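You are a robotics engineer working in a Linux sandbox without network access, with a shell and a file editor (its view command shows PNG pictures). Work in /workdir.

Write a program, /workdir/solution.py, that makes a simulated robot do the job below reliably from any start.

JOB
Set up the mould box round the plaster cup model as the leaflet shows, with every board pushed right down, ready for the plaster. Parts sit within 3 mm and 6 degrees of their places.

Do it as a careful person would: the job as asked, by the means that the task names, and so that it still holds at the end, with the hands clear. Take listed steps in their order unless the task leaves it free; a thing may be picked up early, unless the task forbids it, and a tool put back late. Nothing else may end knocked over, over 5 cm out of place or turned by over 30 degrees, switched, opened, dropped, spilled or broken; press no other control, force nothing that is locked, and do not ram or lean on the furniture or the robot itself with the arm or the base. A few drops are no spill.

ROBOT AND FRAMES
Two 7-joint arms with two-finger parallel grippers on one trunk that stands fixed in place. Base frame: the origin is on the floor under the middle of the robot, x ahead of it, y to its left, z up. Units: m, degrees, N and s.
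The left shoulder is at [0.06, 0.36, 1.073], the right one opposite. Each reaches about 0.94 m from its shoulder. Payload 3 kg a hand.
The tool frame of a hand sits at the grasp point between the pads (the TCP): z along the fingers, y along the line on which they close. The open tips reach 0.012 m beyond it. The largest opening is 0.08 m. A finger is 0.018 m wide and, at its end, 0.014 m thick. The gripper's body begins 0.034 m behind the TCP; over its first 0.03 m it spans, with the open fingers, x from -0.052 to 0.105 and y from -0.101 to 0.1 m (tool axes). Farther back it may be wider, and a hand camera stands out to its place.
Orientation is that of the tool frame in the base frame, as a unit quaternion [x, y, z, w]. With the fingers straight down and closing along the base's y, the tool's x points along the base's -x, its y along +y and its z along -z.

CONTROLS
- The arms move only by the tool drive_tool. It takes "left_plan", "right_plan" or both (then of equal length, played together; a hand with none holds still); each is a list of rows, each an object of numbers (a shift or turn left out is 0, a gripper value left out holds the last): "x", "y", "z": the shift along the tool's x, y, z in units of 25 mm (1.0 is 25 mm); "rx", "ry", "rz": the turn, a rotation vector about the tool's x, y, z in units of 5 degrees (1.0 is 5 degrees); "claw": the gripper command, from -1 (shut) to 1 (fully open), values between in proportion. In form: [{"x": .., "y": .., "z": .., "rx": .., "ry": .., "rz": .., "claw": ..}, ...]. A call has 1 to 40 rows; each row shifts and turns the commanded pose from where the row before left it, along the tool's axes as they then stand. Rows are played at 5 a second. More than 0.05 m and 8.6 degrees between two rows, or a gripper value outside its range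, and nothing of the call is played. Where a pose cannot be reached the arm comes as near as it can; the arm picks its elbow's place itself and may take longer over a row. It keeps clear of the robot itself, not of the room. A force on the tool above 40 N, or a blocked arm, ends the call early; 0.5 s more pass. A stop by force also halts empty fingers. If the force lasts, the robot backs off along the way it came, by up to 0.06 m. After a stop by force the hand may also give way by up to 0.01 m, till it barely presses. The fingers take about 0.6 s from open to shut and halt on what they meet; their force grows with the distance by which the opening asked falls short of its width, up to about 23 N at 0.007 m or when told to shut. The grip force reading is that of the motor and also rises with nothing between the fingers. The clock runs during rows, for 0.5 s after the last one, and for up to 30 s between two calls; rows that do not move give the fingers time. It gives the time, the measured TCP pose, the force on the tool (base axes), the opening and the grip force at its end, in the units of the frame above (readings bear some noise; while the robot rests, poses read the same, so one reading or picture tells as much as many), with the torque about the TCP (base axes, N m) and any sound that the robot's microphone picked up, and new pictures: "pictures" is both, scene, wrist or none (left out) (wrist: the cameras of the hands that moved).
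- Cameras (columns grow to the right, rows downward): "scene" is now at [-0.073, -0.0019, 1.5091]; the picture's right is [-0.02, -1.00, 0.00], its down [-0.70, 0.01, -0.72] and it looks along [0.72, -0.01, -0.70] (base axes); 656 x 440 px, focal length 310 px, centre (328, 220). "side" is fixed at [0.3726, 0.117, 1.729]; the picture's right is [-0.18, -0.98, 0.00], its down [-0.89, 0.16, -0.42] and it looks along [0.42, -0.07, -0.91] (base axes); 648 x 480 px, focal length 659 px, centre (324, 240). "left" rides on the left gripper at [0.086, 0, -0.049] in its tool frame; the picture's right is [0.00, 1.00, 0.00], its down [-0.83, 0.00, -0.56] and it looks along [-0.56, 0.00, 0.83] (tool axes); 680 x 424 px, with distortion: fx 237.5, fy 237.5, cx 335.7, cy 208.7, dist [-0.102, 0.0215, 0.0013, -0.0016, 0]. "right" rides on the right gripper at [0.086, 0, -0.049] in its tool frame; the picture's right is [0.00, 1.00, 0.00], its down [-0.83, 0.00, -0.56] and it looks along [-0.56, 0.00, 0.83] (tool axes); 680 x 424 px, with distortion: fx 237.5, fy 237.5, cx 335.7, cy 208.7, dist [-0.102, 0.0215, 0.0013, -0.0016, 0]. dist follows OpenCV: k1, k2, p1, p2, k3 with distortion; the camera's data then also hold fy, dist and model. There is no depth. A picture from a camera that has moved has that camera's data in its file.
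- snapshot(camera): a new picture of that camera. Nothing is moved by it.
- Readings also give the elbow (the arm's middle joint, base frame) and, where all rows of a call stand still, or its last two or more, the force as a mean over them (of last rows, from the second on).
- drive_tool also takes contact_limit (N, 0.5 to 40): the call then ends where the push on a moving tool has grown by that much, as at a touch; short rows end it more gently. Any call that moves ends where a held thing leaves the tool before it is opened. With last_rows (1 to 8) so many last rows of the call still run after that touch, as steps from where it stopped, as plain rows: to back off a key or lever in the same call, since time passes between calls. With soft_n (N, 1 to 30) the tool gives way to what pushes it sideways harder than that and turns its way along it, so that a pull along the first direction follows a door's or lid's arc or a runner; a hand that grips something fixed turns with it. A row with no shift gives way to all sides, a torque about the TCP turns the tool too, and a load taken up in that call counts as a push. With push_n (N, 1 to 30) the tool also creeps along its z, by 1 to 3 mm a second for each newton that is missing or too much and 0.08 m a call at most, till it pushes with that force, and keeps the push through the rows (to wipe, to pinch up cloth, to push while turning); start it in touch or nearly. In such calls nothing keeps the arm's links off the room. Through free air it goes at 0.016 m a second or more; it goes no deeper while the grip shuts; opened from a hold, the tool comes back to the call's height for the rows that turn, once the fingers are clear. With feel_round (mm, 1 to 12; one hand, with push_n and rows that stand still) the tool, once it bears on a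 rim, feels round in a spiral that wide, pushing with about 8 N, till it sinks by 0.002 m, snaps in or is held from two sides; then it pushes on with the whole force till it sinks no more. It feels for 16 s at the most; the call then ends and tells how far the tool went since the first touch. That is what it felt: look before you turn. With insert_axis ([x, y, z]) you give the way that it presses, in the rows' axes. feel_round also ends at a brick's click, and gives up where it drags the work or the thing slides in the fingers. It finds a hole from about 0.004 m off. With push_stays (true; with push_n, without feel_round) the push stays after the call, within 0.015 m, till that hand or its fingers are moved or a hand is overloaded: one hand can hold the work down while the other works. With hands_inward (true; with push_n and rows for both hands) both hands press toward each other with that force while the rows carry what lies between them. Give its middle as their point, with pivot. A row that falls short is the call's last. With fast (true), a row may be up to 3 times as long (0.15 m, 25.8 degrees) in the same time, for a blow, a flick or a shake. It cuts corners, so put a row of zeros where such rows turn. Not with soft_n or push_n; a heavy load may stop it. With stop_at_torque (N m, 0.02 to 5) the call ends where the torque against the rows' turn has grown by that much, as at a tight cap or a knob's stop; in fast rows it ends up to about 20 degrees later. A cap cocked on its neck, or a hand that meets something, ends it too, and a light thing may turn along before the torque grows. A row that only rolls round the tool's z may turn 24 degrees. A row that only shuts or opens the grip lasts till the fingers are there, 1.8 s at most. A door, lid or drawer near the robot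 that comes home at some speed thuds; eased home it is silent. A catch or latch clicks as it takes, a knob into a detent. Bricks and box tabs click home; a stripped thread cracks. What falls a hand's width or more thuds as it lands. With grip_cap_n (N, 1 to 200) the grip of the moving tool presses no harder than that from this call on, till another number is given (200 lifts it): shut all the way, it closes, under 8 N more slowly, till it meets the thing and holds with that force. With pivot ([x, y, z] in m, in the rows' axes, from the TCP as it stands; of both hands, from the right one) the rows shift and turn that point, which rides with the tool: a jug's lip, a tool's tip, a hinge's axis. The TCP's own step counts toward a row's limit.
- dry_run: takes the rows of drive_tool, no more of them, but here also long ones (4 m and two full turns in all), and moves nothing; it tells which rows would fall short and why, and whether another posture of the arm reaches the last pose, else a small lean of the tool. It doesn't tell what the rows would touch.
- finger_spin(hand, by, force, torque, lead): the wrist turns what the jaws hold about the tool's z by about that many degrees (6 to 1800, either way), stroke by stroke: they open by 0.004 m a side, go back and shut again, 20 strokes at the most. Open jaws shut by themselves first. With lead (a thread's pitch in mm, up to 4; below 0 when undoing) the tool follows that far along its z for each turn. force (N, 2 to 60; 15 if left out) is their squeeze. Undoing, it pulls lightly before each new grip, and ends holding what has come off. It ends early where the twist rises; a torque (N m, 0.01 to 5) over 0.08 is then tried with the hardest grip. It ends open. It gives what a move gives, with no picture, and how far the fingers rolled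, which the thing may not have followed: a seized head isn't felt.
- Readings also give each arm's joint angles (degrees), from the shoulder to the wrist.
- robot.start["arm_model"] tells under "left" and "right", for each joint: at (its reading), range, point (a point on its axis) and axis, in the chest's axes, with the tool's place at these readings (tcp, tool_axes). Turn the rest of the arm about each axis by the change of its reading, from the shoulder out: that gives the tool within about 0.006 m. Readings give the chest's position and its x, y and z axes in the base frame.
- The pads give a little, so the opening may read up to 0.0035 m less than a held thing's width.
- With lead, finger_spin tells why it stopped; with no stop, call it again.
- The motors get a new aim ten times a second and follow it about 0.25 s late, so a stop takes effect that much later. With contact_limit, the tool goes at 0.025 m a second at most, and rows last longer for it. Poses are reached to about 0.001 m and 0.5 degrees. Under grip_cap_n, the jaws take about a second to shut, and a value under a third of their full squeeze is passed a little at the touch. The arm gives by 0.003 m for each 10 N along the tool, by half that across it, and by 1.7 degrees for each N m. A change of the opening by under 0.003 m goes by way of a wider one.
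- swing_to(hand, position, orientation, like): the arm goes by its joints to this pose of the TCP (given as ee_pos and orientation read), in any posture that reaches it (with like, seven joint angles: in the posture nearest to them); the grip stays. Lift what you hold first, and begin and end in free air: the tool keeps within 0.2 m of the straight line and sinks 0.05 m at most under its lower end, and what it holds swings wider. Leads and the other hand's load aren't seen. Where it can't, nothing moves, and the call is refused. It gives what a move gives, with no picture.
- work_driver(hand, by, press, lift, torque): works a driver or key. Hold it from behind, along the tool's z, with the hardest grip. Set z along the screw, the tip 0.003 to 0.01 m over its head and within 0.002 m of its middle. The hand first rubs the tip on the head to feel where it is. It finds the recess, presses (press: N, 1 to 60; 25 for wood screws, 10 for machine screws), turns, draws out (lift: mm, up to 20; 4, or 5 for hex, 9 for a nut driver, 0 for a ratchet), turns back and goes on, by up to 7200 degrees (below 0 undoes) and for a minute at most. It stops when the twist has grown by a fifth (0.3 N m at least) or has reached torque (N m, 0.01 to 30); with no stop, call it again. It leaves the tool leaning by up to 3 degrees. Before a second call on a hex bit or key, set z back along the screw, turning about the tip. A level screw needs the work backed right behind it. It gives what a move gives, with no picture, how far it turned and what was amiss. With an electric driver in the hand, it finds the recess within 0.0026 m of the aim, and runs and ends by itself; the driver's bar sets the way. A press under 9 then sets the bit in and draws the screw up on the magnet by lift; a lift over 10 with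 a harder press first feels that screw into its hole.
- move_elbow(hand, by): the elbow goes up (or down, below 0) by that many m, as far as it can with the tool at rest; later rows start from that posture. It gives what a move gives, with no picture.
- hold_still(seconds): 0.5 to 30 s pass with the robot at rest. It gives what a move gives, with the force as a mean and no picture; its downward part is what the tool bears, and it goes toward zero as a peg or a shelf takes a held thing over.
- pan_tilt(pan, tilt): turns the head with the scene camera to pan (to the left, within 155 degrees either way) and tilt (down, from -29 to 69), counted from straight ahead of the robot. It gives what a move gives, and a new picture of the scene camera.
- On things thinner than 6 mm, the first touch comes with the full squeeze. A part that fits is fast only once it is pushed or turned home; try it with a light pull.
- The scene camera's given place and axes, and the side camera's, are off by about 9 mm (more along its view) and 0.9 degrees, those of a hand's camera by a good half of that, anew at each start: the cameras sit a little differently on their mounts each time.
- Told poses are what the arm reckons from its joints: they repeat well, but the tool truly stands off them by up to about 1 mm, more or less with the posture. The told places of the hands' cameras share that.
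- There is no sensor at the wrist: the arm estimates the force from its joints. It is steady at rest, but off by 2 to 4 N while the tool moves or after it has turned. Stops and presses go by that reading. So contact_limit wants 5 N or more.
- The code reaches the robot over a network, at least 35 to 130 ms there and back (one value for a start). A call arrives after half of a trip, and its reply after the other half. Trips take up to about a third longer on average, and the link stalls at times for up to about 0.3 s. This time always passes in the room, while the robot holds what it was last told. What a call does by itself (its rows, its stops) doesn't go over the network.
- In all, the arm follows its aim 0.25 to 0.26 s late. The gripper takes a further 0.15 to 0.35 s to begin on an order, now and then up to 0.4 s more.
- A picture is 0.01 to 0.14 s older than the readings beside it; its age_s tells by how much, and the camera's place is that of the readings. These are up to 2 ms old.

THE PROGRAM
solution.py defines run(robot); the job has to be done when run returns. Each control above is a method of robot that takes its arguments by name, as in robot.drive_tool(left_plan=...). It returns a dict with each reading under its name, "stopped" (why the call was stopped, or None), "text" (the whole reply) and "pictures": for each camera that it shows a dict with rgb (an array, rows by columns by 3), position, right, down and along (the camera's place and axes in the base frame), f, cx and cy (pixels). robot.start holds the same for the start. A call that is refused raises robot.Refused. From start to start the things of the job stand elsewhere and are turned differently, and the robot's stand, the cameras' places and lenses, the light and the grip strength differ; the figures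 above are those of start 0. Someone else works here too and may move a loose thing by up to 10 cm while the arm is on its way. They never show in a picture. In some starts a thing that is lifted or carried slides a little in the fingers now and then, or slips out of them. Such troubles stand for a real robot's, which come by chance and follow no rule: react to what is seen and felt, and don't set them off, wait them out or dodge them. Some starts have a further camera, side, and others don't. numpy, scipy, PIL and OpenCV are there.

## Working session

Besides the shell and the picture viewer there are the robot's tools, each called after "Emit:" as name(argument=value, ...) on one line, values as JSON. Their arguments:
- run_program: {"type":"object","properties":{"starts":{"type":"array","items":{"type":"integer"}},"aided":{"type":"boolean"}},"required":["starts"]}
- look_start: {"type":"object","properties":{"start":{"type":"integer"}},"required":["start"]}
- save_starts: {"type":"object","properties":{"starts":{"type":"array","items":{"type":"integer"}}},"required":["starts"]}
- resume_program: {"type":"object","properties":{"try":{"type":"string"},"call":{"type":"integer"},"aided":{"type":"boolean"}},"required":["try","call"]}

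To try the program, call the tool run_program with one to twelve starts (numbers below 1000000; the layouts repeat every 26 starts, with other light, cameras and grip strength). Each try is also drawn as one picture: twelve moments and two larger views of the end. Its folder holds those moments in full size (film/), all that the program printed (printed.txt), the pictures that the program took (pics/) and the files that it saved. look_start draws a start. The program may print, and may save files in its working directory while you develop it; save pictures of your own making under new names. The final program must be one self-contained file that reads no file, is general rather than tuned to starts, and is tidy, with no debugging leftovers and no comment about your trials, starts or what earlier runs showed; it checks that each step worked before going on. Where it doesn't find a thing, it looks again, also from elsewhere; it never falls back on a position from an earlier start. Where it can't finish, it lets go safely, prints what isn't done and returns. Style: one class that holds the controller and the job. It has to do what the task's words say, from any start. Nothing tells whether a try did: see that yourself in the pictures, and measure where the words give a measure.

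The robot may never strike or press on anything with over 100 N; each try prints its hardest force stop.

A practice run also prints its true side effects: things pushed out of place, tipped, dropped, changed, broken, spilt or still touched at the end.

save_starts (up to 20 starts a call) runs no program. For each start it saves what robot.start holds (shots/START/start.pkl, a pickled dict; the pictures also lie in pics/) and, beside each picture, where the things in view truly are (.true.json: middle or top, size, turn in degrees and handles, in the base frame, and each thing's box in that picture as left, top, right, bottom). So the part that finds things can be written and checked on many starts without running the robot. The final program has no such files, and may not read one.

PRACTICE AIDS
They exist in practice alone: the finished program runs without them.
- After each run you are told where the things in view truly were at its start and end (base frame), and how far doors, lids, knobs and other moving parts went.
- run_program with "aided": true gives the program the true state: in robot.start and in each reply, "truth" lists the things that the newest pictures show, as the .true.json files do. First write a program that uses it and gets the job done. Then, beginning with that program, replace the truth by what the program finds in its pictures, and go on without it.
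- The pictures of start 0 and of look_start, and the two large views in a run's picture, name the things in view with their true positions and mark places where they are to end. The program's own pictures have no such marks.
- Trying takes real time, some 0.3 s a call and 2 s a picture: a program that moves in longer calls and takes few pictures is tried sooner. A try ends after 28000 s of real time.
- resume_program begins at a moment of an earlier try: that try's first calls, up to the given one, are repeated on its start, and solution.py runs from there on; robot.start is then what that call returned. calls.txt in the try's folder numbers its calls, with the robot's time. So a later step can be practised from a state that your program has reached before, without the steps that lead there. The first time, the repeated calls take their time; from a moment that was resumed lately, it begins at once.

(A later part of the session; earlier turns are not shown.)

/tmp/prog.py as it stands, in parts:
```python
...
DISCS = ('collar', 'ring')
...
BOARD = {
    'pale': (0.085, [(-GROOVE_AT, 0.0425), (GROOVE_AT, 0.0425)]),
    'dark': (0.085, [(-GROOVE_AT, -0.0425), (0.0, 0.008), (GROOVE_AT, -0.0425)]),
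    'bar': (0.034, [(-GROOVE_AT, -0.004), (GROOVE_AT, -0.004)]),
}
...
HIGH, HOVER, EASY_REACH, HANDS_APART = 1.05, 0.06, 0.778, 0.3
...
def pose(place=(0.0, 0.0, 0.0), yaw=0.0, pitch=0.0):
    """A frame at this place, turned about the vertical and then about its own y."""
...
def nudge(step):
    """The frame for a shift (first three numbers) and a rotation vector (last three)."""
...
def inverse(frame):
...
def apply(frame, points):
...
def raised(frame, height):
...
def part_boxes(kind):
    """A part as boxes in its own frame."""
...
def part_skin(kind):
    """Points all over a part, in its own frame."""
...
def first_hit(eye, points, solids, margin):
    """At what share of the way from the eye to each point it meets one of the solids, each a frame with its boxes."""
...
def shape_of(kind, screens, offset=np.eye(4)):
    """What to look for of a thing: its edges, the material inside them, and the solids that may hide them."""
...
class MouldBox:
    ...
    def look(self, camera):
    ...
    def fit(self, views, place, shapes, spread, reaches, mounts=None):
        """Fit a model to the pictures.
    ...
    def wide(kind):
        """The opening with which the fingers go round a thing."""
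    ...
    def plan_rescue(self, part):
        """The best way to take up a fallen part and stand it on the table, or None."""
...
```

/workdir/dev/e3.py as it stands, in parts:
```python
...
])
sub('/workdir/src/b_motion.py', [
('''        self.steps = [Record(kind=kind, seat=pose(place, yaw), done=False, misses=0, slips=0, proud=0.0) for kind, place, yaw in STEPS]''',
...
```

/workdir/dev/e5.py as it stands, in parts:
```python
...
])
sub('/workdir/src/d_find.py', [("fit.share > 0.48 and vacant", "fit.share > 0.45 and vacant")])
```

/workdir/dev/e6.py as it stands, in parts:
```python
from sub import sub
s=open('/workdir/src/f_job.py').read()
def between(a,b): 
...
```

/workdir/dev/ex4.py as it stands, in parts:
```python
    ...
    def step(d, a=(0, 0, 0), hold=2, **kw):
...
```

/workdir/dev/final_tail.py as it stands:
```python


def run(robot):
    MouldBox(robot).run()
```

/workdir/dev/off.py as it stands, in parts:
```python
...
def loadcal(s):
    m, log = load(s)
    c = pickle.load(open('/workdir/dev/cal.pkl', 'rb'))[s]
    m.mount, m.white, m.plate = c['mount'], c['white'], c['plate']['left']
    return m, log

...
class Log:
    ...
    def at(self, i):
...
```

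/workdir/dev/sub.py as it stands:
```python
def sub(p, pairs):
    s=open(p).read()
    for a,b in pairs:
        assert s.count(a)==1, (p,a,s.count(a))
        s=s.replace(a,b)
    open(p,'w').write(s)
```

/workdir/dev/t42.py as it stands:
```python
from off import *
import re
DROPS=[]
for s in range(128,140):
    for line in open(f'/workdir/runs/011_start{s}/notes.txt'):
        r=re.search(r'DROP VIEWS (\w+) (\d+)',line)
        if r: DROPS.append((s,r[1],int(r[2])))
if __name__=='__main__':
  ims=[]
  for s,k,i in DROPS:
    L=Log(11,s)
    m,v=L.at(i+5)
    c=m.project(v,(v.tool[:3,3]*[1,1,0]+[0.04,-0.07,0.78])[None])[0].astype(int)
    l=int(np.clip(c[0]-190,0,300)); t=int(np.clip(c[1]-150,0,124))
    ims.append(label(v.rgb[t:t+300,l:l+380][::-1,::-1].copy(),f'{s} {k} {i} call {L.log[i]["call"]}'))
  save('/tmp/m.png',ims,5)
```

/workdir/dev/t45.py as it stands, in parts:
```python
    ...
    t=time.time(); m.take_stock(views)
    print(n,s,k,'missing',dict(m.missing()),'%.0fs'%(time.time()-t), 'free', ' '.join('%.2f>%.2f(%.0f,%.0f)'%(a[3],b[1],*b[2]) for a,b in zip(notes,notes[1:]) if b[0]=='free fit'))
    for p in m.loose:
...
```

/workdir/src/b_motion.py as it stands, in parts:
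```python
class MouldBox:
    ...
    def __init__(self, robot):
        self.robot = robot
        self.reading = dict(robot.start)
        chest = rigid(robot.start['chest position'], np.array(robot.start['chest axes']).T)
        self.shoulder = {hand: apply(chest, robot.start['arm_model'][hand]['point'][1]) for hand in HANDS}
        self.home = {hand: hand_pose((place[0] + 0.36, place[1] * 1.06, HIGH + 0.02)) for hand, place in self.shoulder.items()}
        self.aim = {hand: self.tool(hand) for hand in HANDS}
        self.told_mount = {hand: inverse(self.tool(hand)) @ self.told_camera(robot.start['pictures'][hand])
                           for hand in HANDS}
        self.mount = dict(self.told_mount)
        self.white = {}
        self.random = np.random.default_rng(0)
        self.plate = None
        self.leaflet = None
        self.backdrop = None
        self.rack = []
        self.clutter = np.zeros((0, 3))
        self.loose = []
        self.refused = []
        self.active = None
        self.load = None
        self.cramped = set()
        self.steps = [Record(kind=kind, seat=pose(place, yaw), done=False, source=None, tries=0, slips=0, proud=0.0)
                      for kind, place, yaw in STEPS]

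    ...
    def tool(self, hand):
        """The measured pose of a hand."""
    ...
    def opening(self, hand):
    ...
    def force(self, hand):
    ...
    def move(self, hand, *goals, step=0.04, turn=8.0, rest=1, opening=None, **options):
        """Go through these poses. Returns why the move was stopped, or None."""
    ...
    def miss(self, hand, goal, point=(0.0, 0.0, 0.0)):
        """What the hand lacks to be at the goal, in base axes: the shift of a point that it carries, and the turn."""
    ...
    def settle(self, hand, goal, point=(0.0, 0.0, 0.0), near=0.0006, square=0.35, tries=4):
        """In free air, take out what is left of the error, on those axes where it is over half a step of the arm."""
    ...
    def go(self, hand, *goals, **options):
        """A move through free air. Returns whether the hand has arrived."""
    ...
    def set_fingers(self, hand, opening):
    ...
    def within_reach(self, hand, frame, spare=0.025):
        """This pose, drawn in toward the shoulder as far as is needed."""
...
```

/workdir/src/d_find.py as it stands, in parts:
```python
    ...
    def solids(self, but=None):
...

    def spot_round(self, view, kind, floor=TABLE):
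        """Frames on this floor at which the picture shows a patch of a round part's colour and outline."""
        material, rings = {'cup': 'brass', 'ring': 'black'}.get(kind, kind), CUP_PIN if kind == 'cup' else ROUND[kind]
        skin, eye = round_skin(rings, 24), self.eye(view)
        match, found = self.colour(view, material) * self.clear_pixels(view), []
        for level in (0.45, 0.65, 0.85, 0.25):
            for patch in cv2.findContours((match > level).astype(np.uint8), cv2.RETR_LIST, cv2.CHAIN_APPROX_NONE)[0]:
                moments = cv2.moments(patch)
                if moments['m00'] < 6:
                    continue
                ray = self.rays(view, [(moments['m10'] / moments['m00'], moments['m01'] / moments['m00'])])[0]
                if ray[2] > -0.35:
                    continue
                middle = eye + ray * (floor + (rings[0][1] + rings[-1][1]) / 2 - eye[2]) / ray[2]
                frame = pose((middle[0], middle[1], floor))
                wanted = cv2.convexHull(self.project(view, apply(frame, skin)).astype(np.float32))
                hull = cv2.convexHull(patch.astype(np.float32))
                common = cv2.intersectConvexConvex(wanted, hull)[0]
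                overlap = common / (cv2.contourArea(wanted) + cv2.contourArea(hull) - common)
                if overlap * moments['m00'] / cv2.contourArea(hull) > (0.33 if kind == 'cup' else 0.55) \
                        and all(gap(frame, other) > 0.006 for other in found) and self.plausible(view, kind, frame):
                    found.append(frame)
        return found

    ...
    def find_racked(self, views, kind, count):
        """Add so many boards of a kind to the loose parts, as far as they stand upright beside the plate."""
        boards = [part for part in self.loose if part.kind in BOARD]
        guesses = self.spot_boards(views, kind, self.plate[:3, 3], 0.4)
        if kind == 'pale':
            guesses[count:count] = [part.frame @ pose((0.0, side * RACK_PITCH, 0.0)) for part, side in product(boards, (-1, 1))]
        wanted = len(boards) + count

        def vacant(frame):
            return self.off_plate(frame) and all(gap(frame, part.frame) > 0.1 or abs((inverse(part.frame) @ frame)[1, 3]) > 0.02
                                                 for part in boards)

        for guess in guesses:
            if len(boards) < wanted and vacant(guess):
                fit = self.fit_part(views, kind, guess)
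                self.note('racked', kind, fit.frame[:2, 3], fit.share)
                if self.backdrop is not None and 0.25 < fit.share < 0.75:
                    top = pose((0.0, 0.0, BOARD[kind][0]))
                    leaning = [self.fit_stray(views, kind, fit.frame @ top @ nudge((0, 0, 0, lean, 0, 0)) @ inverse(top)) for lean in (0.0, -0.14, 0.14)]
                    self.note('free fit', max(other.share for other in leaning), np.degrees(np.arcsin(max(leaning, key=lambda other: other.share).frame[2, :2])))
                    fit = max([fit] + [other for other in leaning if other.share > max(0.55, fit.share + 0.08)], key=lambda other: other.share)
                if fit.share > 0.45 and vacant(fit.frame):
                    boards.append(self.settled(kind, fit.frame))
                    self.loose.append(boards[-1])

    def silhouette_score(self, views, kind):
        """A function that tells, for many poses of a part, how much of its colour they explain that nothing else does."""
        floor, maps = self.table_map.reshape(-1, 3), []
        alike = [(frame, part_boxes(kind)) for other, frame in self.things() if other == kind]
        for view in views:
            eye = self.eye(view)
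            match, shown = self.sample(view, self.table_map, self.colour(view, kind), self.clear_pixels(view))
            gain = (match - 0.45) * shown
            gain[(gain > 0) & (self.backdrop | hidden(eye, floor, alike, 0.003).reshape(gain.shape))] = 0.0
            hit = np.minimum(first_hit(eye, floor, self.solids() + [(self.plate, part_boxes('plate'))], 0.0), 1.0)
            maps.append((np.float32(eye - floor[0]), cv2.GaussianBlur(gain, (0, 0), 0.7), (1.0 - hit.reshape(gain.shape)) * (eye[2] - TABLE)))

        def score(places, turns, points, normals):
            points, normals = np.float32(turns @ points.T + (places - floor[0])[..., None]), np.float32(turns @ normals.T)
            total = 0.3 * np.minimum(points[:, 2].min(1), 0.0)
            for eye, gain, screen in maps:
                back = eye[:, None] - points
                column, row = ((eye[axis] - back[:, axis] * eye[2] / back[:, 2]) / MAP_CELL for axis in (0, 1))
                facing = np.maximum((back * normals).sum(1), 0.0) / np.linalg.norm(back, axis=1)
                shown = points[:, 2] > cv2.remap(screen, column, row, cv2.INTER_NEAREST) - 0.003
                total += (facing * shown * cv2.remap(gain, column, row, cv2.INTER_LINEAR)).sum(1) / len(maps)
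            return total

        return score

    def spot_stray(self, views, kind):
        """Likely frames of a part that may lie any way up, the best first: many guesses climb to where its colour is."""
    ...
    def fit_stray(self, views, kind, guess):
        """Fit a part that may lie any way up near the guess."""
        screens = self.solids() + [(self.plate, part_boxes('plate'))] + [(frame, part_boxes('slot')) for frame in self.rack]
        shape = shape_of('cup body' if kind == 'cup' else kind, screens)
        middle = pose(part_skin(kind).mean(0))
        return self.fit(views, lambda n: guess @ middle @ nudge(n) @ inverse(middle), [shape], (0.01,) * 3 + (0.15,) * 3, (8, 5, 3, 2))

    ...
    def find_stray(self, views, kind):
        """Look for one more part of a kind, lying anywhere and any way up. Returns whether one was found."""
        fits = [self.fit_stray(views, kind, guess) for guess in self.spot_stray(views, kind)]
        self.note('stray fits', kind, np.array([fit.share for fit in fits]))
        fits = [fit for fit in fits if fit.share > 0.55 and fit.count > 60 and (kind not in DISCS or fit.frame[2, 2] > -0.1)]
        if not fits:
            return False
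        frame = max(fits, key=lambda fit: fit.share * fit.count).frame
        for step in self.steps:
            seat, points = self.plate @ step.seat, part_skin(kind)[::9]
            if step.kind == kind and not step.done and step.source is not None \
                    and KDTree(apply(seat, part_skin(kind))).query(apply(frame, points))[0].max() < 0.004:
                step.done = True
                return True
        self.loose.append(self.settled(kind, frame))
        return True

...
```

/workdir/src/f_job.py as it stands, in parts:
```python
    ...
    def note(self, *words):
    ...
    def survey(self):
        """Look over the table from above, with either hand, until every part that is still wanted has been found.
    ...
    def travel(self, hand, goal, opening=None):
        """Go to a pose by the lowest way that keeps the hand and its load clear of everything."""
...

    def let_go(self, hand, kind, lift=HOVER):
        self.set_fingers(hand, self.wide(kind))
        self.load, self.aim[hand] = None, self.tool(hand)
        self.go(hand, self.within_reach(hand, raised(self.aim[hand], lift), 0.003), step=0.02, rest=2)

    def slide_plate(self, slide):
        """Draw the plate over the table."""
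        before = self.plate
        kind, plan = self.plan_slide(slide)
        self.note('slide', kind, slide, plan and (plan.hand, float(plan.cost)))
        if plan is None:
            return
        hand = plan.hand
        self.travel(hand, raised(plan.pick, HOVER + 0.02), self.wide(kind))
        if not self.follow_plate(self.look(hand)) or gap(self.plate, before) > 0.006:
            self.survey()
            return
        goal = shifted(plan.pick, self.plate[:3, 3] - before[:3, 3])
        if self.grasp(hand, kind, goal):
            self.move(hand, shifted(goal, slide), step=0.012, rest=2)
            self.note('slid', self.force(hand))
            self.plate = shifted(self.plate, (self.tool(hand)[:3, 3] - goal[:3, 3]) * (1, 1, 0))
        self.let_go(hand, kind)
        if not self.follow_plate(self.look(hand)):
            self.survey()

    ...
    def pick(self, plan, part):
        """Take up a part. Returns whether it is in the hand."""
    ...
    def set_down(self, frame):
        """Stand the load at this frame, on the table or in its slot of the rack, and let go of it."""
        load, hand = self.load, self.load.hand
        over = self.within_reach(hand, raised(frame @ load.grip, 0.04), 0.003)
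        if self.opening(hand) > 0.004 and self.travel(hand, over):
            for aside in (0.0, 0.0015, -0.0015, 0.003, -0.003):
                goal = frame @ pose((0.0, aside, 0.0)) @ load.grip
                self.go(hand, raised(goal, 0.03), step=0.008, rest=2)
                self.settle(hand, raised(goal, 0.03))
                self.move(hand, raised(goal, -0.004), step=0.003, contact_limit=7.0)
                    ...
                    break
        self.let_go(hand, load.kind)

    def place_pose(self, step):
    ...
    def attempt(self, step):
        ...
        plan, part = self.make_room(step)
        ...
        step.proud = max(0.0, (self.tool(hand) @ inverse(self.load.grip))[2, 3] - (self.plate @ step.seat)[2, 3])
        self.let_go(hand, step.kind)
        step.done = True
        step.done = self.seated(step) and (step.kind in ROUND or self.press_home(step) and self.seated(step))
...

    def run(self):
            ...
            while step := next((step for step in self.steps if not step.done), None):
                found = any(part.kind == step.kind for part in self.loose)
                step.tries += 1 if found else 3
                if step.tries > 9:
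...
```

View /tmp/m.png

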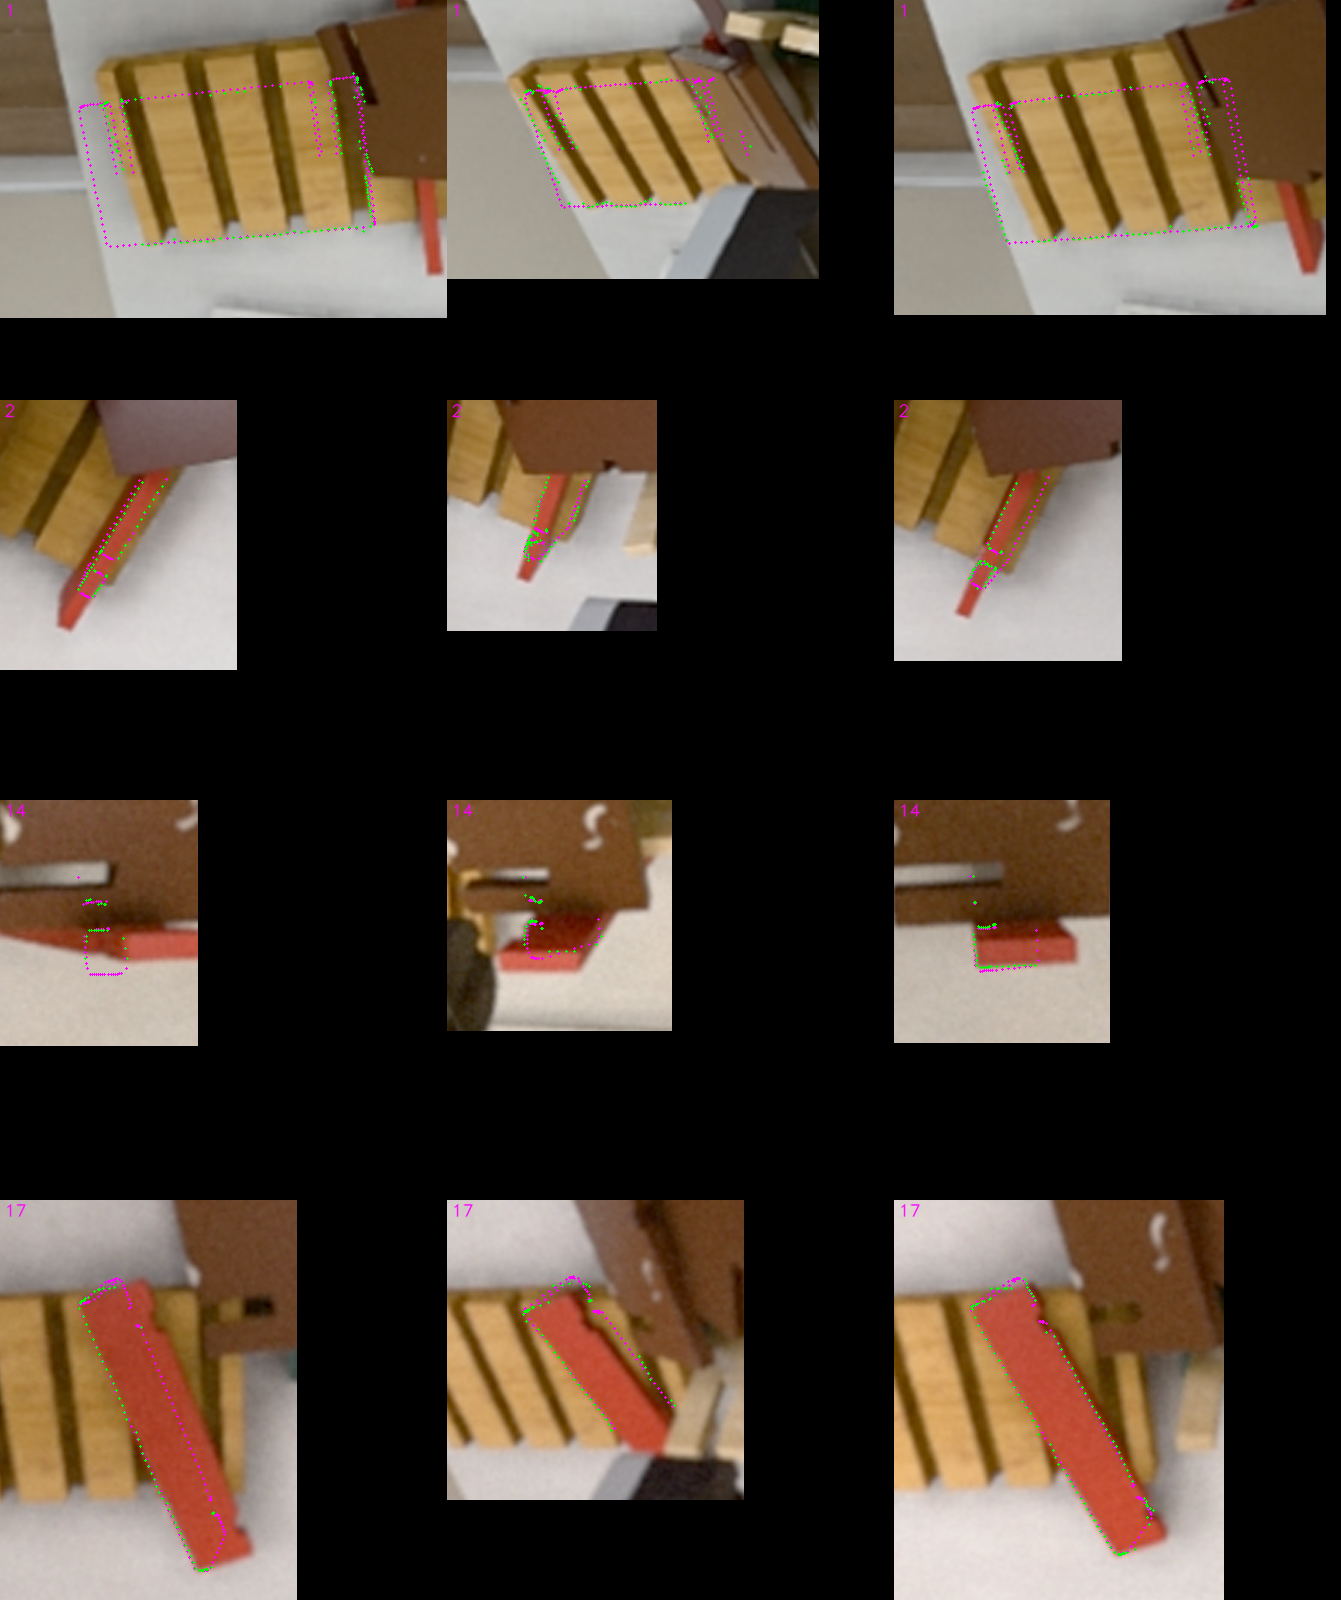

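```bash
cd /workdir/dev; cat > /tmp/e.py <<'E'
import sys,re; sys.path.insert(0,'/workdir/dev')
from sub import sub
sub('/workdir/src/d_find.py',[
('''    def spot_round(self''','''    def screens(self, but=None):
        """The solids that may hide a part: the other things, the plate and the rack."""
        return self.solids(but) + [(self.plate, part_boxes('plate'))] + [(frame, part_boxes('slot')) for frame in self.rack]

    def spot_round(self'''),
('''        screens = self.solids() + [(self.plate, part_boxes('plate'))] + [(frame, part_boxes('slot')) for frame in self.rack]
        shape = shape_of('cup body' if kind == 'cup' else kind, screens)
''','''        shape = shape_of('cup body' if kind == 'cup' else kind, self.screens())
'''),
("first_hit(eye, floor, self.solids() + [(self.plate, part_boxes('plate'))], 0.0)","first_hit(eye, floor, self.screens(), 0.0)"),
("other.share > max(0.55, fit.share + 0.08)]","other.share > max(0.66, fit.share + 0.08)]"),
("if fit.share > 0.55 and fit.count > 60 and","if fit.share > 0.66 and fit.count > len(views) * (60 if kind in BOARD else 16) and"),
("np.array([fit.share for fit in fits]))","[(round(float(fit.share), 2), fit.count) for fit in sorted(fits, key=lambda f: -f.share)[:2]])"),
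])
s=open('/workdir/dev/t45.py').read()
s=s.replace("'free', ' '.join('%.2f>%.2f(%.0f,%.0f)'%(a[3],b[1],*b[2]) for a,b in zip(notes,notes[1:]) if b[0]=='free fit'))","[(w[1],w[2][0]) for w in notes if w[0]=='stray fits' and w[2]])")
open('/workdir/dev/t45.py','w').write(s)
E
python /tmp/e.py; (python t45.py 0 1 2 3 5 6 7 8 9 10 > /tmp/a.txt 2>&1 &  sleep 1; python t45.py 11 12 13 14 15 16 17 18 19 20 21 > /tmp/b.txt 2>&1; wait); cat /tmp/a.txt /tmp/b.txt
```

```text
0 128 dark missing {} 27s [('pale', (0.9, 748)), ('dark', (0.85, 833))]
     pale stray tilt 15/15 err 1
     dark stray tilt 28/28 err 1
1 128 dark missing {'pale': 1, 'dark': 2} 24s [('pale', (0.42, 108)), ('dark', (0.53, 594))]
2 129 dark missing {'dark': 1, 'bar': 1} 32s [('pale', (0.85, 791)), ('dark', (0.59, 653)), ('dark', (0.62, 689))]
     dark stray tilt 8/8 err 2
     pale stray tilt 15/15 err 2
3 130 pale missing {} 10s []
5 130 dark missing {} 12s []
     dark stray tilt 8/8 err 2
6 131 dark missing {} 14s [('dark', (0.78, 566))]
     dark stray tilt 5/5 err 1
7 131 bar missing {} 11s [('dark', (0.79, 558))]
     dark stray tilt 7/7 err 1
8 132 pale missing {} 23s [('pale', (0.81, 870)), ('dark', (0.72, 466))]
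     pale stray tilt 85/86 err 1
9 132 dark missing {} 33s [('pale', (0.78, 892)), ('dark', (0.82, 889)), ('pale', (0.88, 748))]
     pale stray tilt 89/90 err 2
     dark stray tilt 51/51 err 1
     pale stray tilt 18/18 err 1
10 132 dark missing {} 32s [('pale', (0.78, 893)), ('dark', (0.78, 664)), ('pale', (0.87, 741)), ('dark', (0.87, 823))]
     pale stray tilt 89/90 err 1
     dark stray tilt 91/90 err 1
     pale stray tilt 18/18 err 0
     dark stray tilt 51/51 err 1
11 133 dark missing {'bar': 1} 16s [('dark', (0.87, 893))]
     dark stray tilt 113/112 err 0
12 133 dark missing {'bar': 1} 25s [('dark', (0.81, 855)), ('dark', (0.84, 785))]
     dark stray tilt 115/114 err 1
     dark stray tilt 12/11 err 1
13 134 dark missing {} 10s [('dark', (0.85, 1021))]
     dark stray tilt 90/90 err 1
14 134 bar missing {} 16s [('dark', (0.85, 1013)), ('bar', (0.87, 331))]
     dark stray tilt 90/90 err 1
     bar stray tilt 90/90 err 1
15 135 dark missing {} 31s [('pale', (0.78, 666)), ('dark', (0.75, 944)), ('pale', (0.81, 683))]
     pale stray tilt 20/19 err 2
     dark stray tilt 90/90 err 2
     pale stray tilt 17/17 err 1
16 135 dark missing {'pale': 1, 'dark': 2} 24s [('pale', (0.43, 304)), ('dark', (0.65, 823))]
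     bar upright tilt 0/8 err 0
17 135 bar missing {'pale': 1, 'dark': 2} 45s [('pale', (0.74, 632)), ('dark', (0.47, 594)), ('bar', (0.77, 501)), ('pale', (0.64, 221)), ('dark', (0.51, 471))]
     pale stray tilt 20/19 err 2
     bar stray tilt 92/90 err 1
18 136 dark missing {'dark': 1} 17s [('dark', (0.82, 691))]
     dark stray tilt 20/20 err 0
19 138 dark missing {} 6s []
     dark stray tilt 8/8 err 2
20 139 dark missing {} 23s [('pale', (0.9, 830)), ('dark', (0.85, 980))]
     pale stray tilt 16/16 err 1
     dark stray tilt 25/25 err 1
21 139 dark missing {'pale': 1, 'dark': 2, 'bar': 1} 36s [('pale', (0.77, 721)), ('dark', (0.37, 128)), ('pale', (0.51, 89)), ('dark', (0.37, 276))]
     pale upright tilt 0/3 err 2
```

```bash
cd /workdir/dev; cat > /tmp/e.py <<'E'
import sys,re; sys.path.insert(0,'/workdir/dev')
from sub import sub
s=open('/workdir/src/d_find.py').read()
a=s.index("        fits = [self.fit_stray(views, kind, guess) for guess in self.spot_stray"); b=s.index("        for step in self.steps:\n            seat, points")
s=s[:a]+'''        def merit(fit):
            return fit.share * fit.count * (kind not in DISCS or fit.frame[2, 2] > -0.1)

        best = max((self.fit_stray(views, kind, guess) for guess in self.spot_stray(views, kind)), key=merit, default=None)
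        if best is None:
            return False
        for _ in range(8):
            if 0.4 < best.share < 0.75:
                shaken = best.frame @ nudge(self.random.normal(size=6) * np.repeat((0.004, 0.05), 3))
                best = max(best, self.fit_stray(views, kind, shaken), key=merit)
        self.note('stray fits', kind, [(round(float(best.share), 2), best.count)])
        if best.share < 0.66 or best.count < len(views) * (60 if kind in BOARD else 16):
            return False
        frame = best.frame
'''+s[b:]
open('/workdir/src/d_find.py','w').write(s)
sub('/workdir/src/f_job.py',[
('''    def let_go(self, hand, kind, lift=HOVER):
        self.set_fingers(hand, self.wide(kind))
        self.load, self.aim[hand] = None, self.tool(hand)
        self.go(hand, self.within_reach(hand, raised(self.aim[hand], lift), 0.003), step=0.02, rest=2)
''','''    def let_go(self, hand, opening, way=(0.0, 0.0, 0.0)):
        """Open the fingers, draw them back along this way in the tool's axes, and lift the hand."""
        self.set_fingers(hand, opening)
        self.load, self.aim[hand] = None, self.tool(hand)
        back = self.aim[hand] @ pose(-0.03 * np.array(way))
        self.go(hand, back, self.within_reach(hand, raised(back, HOVER), 0.003), step=0.02, rest=2)
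'''),
('''        self.let_go(hand, kind)
        if not self.follow''','''        self.let_go(hand, self.wide(kind))
        if not self.follow'''),
("            self.let_go(hand, kind)\n","            self.let_go(hand, self.wide(kind))\n"),
("        self.let_go(hand, load.kind)\n",'''        self.let_go(hand, self.wide(load.kind))

    def rescue(self, part):
        """Take up a part that has fallen over and stand it on the table. Returns whether there was a way to try."""
        plan = self.plan_rescue(part)
        self.note('RESCUE', part.kind, plan and (plan.hand, float(plan.cost), plan.opening, plan.held[:3, 3], plan.pick[:3, 2], plan.stand[:3, 3], plan.stance[2, :3]))
        if plan is None:
            return False
        hand = plan.hand
        self.refused.append((hand, plan.pick))
        if not self.travel(hand, plan.pick @ pose(-0.04 * plan.way), plan.opening):
            self.note('not reached', *self.miss(hand, plan.pick @ pose(-0.04 * plan.way)))
            return True
        self.move(hand, plan.pick, step=0.01, contact_limit=8.0)
        shift, turn = self.miss(hand, plan.pick)
        self.note('approached', shift, turn)
        if np.linalg.norm(shift) < 0.005:
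            self.set_fingers(hand, 0.0)
            self.note('shut', self.opening(hand), self.force(hand))
            out = raised(self.aim[hand] @ pose(-0.012 * plan.way), 0.012)
            self.move(hand, out, self.within_reach(hand, raised(out, 0.07), 0.004), step=0.01, contact_limit=12.0)
            self.note('lifted', self.opening(hand), self.force(hand))
            if 0.005 < self.opening(hand) < plan.opening - 0.006:
                self.loose = [other for other in self.loose if other is not part]
                self.load = Record(kind=part.kind, hand=hand, grip=plan.held)
                self.stand_up(plan)
        self.let_go(hand, plan.opening, plan.way)
        return True

    def stand_up(self, plan):
        """Turn a rescued part upright in the air and lower it until it rests on the table."""
        hand, load = plan.hand, self.load
        arrived = self.travel(hand, raised(plan.stand @ load.grip, 0.05))
        view = self.look(hand)
        start = view.tool @ inverse(load.grip)
        fit = self.fit_stray([view], load.kind, start)
        self.note('over the spot', arrived, self.opening(hand), fit.share, fit.count, fit.numbers)
        self.settle(hand, raised(plan.stand @ load.grip, 0.02), tries=2)
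        self.move(hand, raised(plan.stand @ load.grip, -0.025), step=0.004, contact_limit=7.0)
        self.note('stood', *self.miss(hand, plan.stand @ load.grip))
'''),
("        self.let_go(hand, step.kind)\n","        self.let_go(hand, self.wide(step.kind))\n"),
('''                found = any(part.kind == step.kind for part in self.loose)
''','''                strays = sorted((part for part in self.loose if part.stray), key=lambda part: -apply(part.frame, part_skin(part.kind))[:, 2].mean())
                if self.rescues < 12 and any(self.rescue(part) for part in strays):
                    self.rescues += 1
                    self.survey()
                    continue
                found = any(part.kind == step.kind and not part.stray for part in self.loose)
'''),
])
sub('/workdir/src/b_motion.py',[("        self.cramped = set()\n","        self.cramped = set()\n        self.rescues = 0\n")])
E
python /tmp/e.py; cat > t48.py <<'E'
from off import *
from t42 import DROPS
for n in [int(a) for a in sys.argv[1:]] or range(22):
    if not os.path.exists(f'/tmp/drop{n}.pkl'): continue
    s,k,i=DROPS[n]
    L=Log(11,s); m,_=L.at(i+4); vars(m).update(pickle.load(open(f'/tmp/drop{n}.pkl','rb')))
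    m.loose=[p for p in m.loose if p.kind!='key']
    for p in m.loose:
        if p.stray:
            t=time.time(); plan=m.plan_rescue(p)
            print(n,s,p.kind,'tilt %.0f'%np.degrees(np.arccos(p.frame[2,2])),'%.0fs'%(time.time()-t),plan and '%s cost %.1f open %.3f at %s z %s stand %s up %s'%(plan.hand,plan.cost,plan.opening,plan.held[:3,3].round(3),plan.pick[:3,2].round(2),plan.stand[:2,3].round(2),plan.stance[2,:3].round()))
E
python t48.py
```

```text
0 128 pale tilt 15 1s left cost 1.2 open 0.028 at [-0.034  0.     0.077] z [-0.08  0.02 -1.  ] stand [0.81 0.18] up [-0.  0.  1.]
0 128 dark tilt 28 1s left cost 1.2 open 0.028 at [0.017 0.    0.077] z [ 0.24 -0.02 -0.97] stand [0.81 0.18] up [-0.  0.  1.]
2 129 dark tilt 8 1s left cost 0.8 open 0.022 at [0.068 0.    0.08 ] z [ 0.06  0.12 -0.99] stand [0.83 0.06] up [-0.  0.  1.]
2 129 pale tilt 15 0s left cost 0.1 open 0.022 at [-0.    0.    0.08] z [-0.25 -0.04 -0.97] stand [0.81 0.1 ] up [-0.  0.  1.]
5 130 dark tilt 8 1s right cost 4.7 open 0.040 at [-0.062  0.     0.072] z [ 0.24  0.78 -0.58] stand [0.74 0.27] up [-0.  0.  1.]
6 131 dark tilt 5 0s left cost 0.1 open 0.022 at [-0.    0.    0.08] z [-0.01 -0.08 -1.  ] stand [0.83 0.2 ] up [-0.  0.  1.]
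7 131 dark tilt 7 0s left cost 0.1 open 0.022 at [-0.    0.    0.08] z [-0.02 -0.11 -0.99] stand [0.83 0.2 ] up [-0.  0.  1.]
8 132 pale tilt 85 1s None
9 132 pale tilt 89 1s right cost 3.8 open 0.040 at [-0.062 -0.     0.072] z [ 0.42 -0.13 -0.9 ] stand [0.68 0.2 ] up [-0.  0.  1.]
9 132 dark tilt 51 0s right cost 2.0 open 0.033 at [-0.051  0.     0.075] z [ 0.24 -0.13 -0.96] stand [ 0.7  -0.18] up [-0.  0.  1.]
9 132 pale tilt 18 0s left cost 0.5 open 0.022 at [-0.034  0.     0.08 ] z [ 0.29 -0.09 -0.95] stand [0.76 0.18] up [-0.  0.  1.]
10 132 pale tilt 89 1s right cost 3.5 open 0.040 at [0.068 0.    0.071] z [ 0.51  0.06 -0.86] stand [0.68 0.2 ] up [-0.  0.  1.]
10 132 dark tilt 91 1s right cost 6.2 open 0.040 at [0.067 0.    0.048] z [ 0.49 -0.07 -0.87] stand [0.63 0.2 ] up [1. 0. 0.]
10 132 pale tilt 18 0s left cost 0.5 open 0.022 at [0.034 0.    0.08 ] z [ 0.29 -0.08 -0.95] stand [0.76 0.18] up [-0.  0.  1.]
10 132 dark tilt 51 0s right cost 2.0 open 0.033 at [-0.051  0.     0.075] z [ 0.24 -0.13 -0.96] stand [0.68 0.2 ] up [-0.  0.  1.]
11 133 dark tilt 113 1s right cost 6.0 open 0.038 at [0.069 0.    0.048] z [ 0.57  0.05 -0.82] stand [ 0.8  -0.03] up [1. 0. 0.]
12 133 dark tilt 115 1s right cost 6.0 open 0.033 at [-0.073  0.     0.034] z [ 0.53  0.36 -0.76] stand [ 0.84 -0.03] up [-1.  0.  0.]
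12 133 dark tilt 12 3s None
13 134 dark tilt 90 1s left cost 2.9 open 0.040 at [0.    0.    0.071] z [ 0.02 -0.49 -0.87] stand [0.71 0.23] up [-0.  0.  1.]
14 134 dark tilt 90 1s left cost 2.9 open 0.040 at [0.    0.    0.071] z [ 0.03 -0.5  -0.87] stand [0.83 0.17] up [-0.  0.  1.]
14 134 bar tilt 90 0s left cost 3.3 open 0.022 at [-0.075  0.     0.012] z [ 0.36  0.02 -0.93] stand [0.72 0.22] up [-1.  0.  0.]
15 135 pale tilt 20 0s left cost 0.8 open 0.028 at [0.    0.    0.077] z [ 0.   -0.01 -1.  ] stand [0.71 0.28] up [-0.  0.  1.]
15 135 dark tilt 90 1s left cost 3.5 open 0.038 at [-0.071  0.     0.064] z [ 0.47  0.02 -0.88] stand [0.69 0.28] up [-0.  0.  1.]
15 135 pale tilt 17 0s left cost 0.1 open 0.022 at [-0.    0.    0.08] z [ 0.29 -0.   -0.96] stand [0.71 0.28] up [-0.  0.  1.]
17 135 pale tilt 20 0s left cost 0.8 open 0.028 at [0.    0.    0.077] z [-0.   -0.01 -1.  ] stand [0.71 0.28] up [-0.  0.  1.]
17 135 bar tilt 92 0s left cost 6.2 open 0.040 at [0.066 0.    0.022] z [ 0.45  0.2  -0.87] stand [0.7  0.28] up [1. 0. 0.]
18 136 dark tilt 20 0s right cost 0.6 open 0.022 at [-0.034  0.     0.08 ] z [-0.04 -0.34 -0.94] stand [0.66 0.21] up [-0.  0.  1.]
19 138 dark tilt 8 0s left cost 1.7 open 0.022 at [-0.076  0.     0.039] z [ 0.72 -0.06 -0.7 ] stand [0.81 0.16] up [-0.  0.  1.]
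20 139 pale tilt 16 0s left cost 0.1 open 0.022 at [0.   0.   0.08] z [ 0.27  0.07 -0.96] stand [0.67 0.27] up [-0.  0.  1.]
20 139 dark tilt 25 0s left cost 0.5 open 0.022 at [0.017 0.    0.08 ] z [-0.36 -0.23 -0.9 ] stand [0.67 0.27] up [-0.  0.  1.]
```

```bash
cd /workdir && ls && wc -l src/*.py && cat build.sh
```

```text
__pycache__
build.sh
dev
pics
runs
shots
solution.py
src
start0
summ.py
   412 src/a_head.py
   140 src/b_motion.py
   264 src/c_vision.py
   372 src/d_find.py
   175 src/e_plan.py
   436 src/f_job.py
  1799 total
#!/bin/bash
# usage: build.sh [tail]   (default: the final tail)
cd /workdir
cat src/*.py > /tmp/prog.py
cat /tmp/prog.py ${1:-dev/final_tail.py} > solution.py
python -m py_compile solution.py && wc -l solution.py
```

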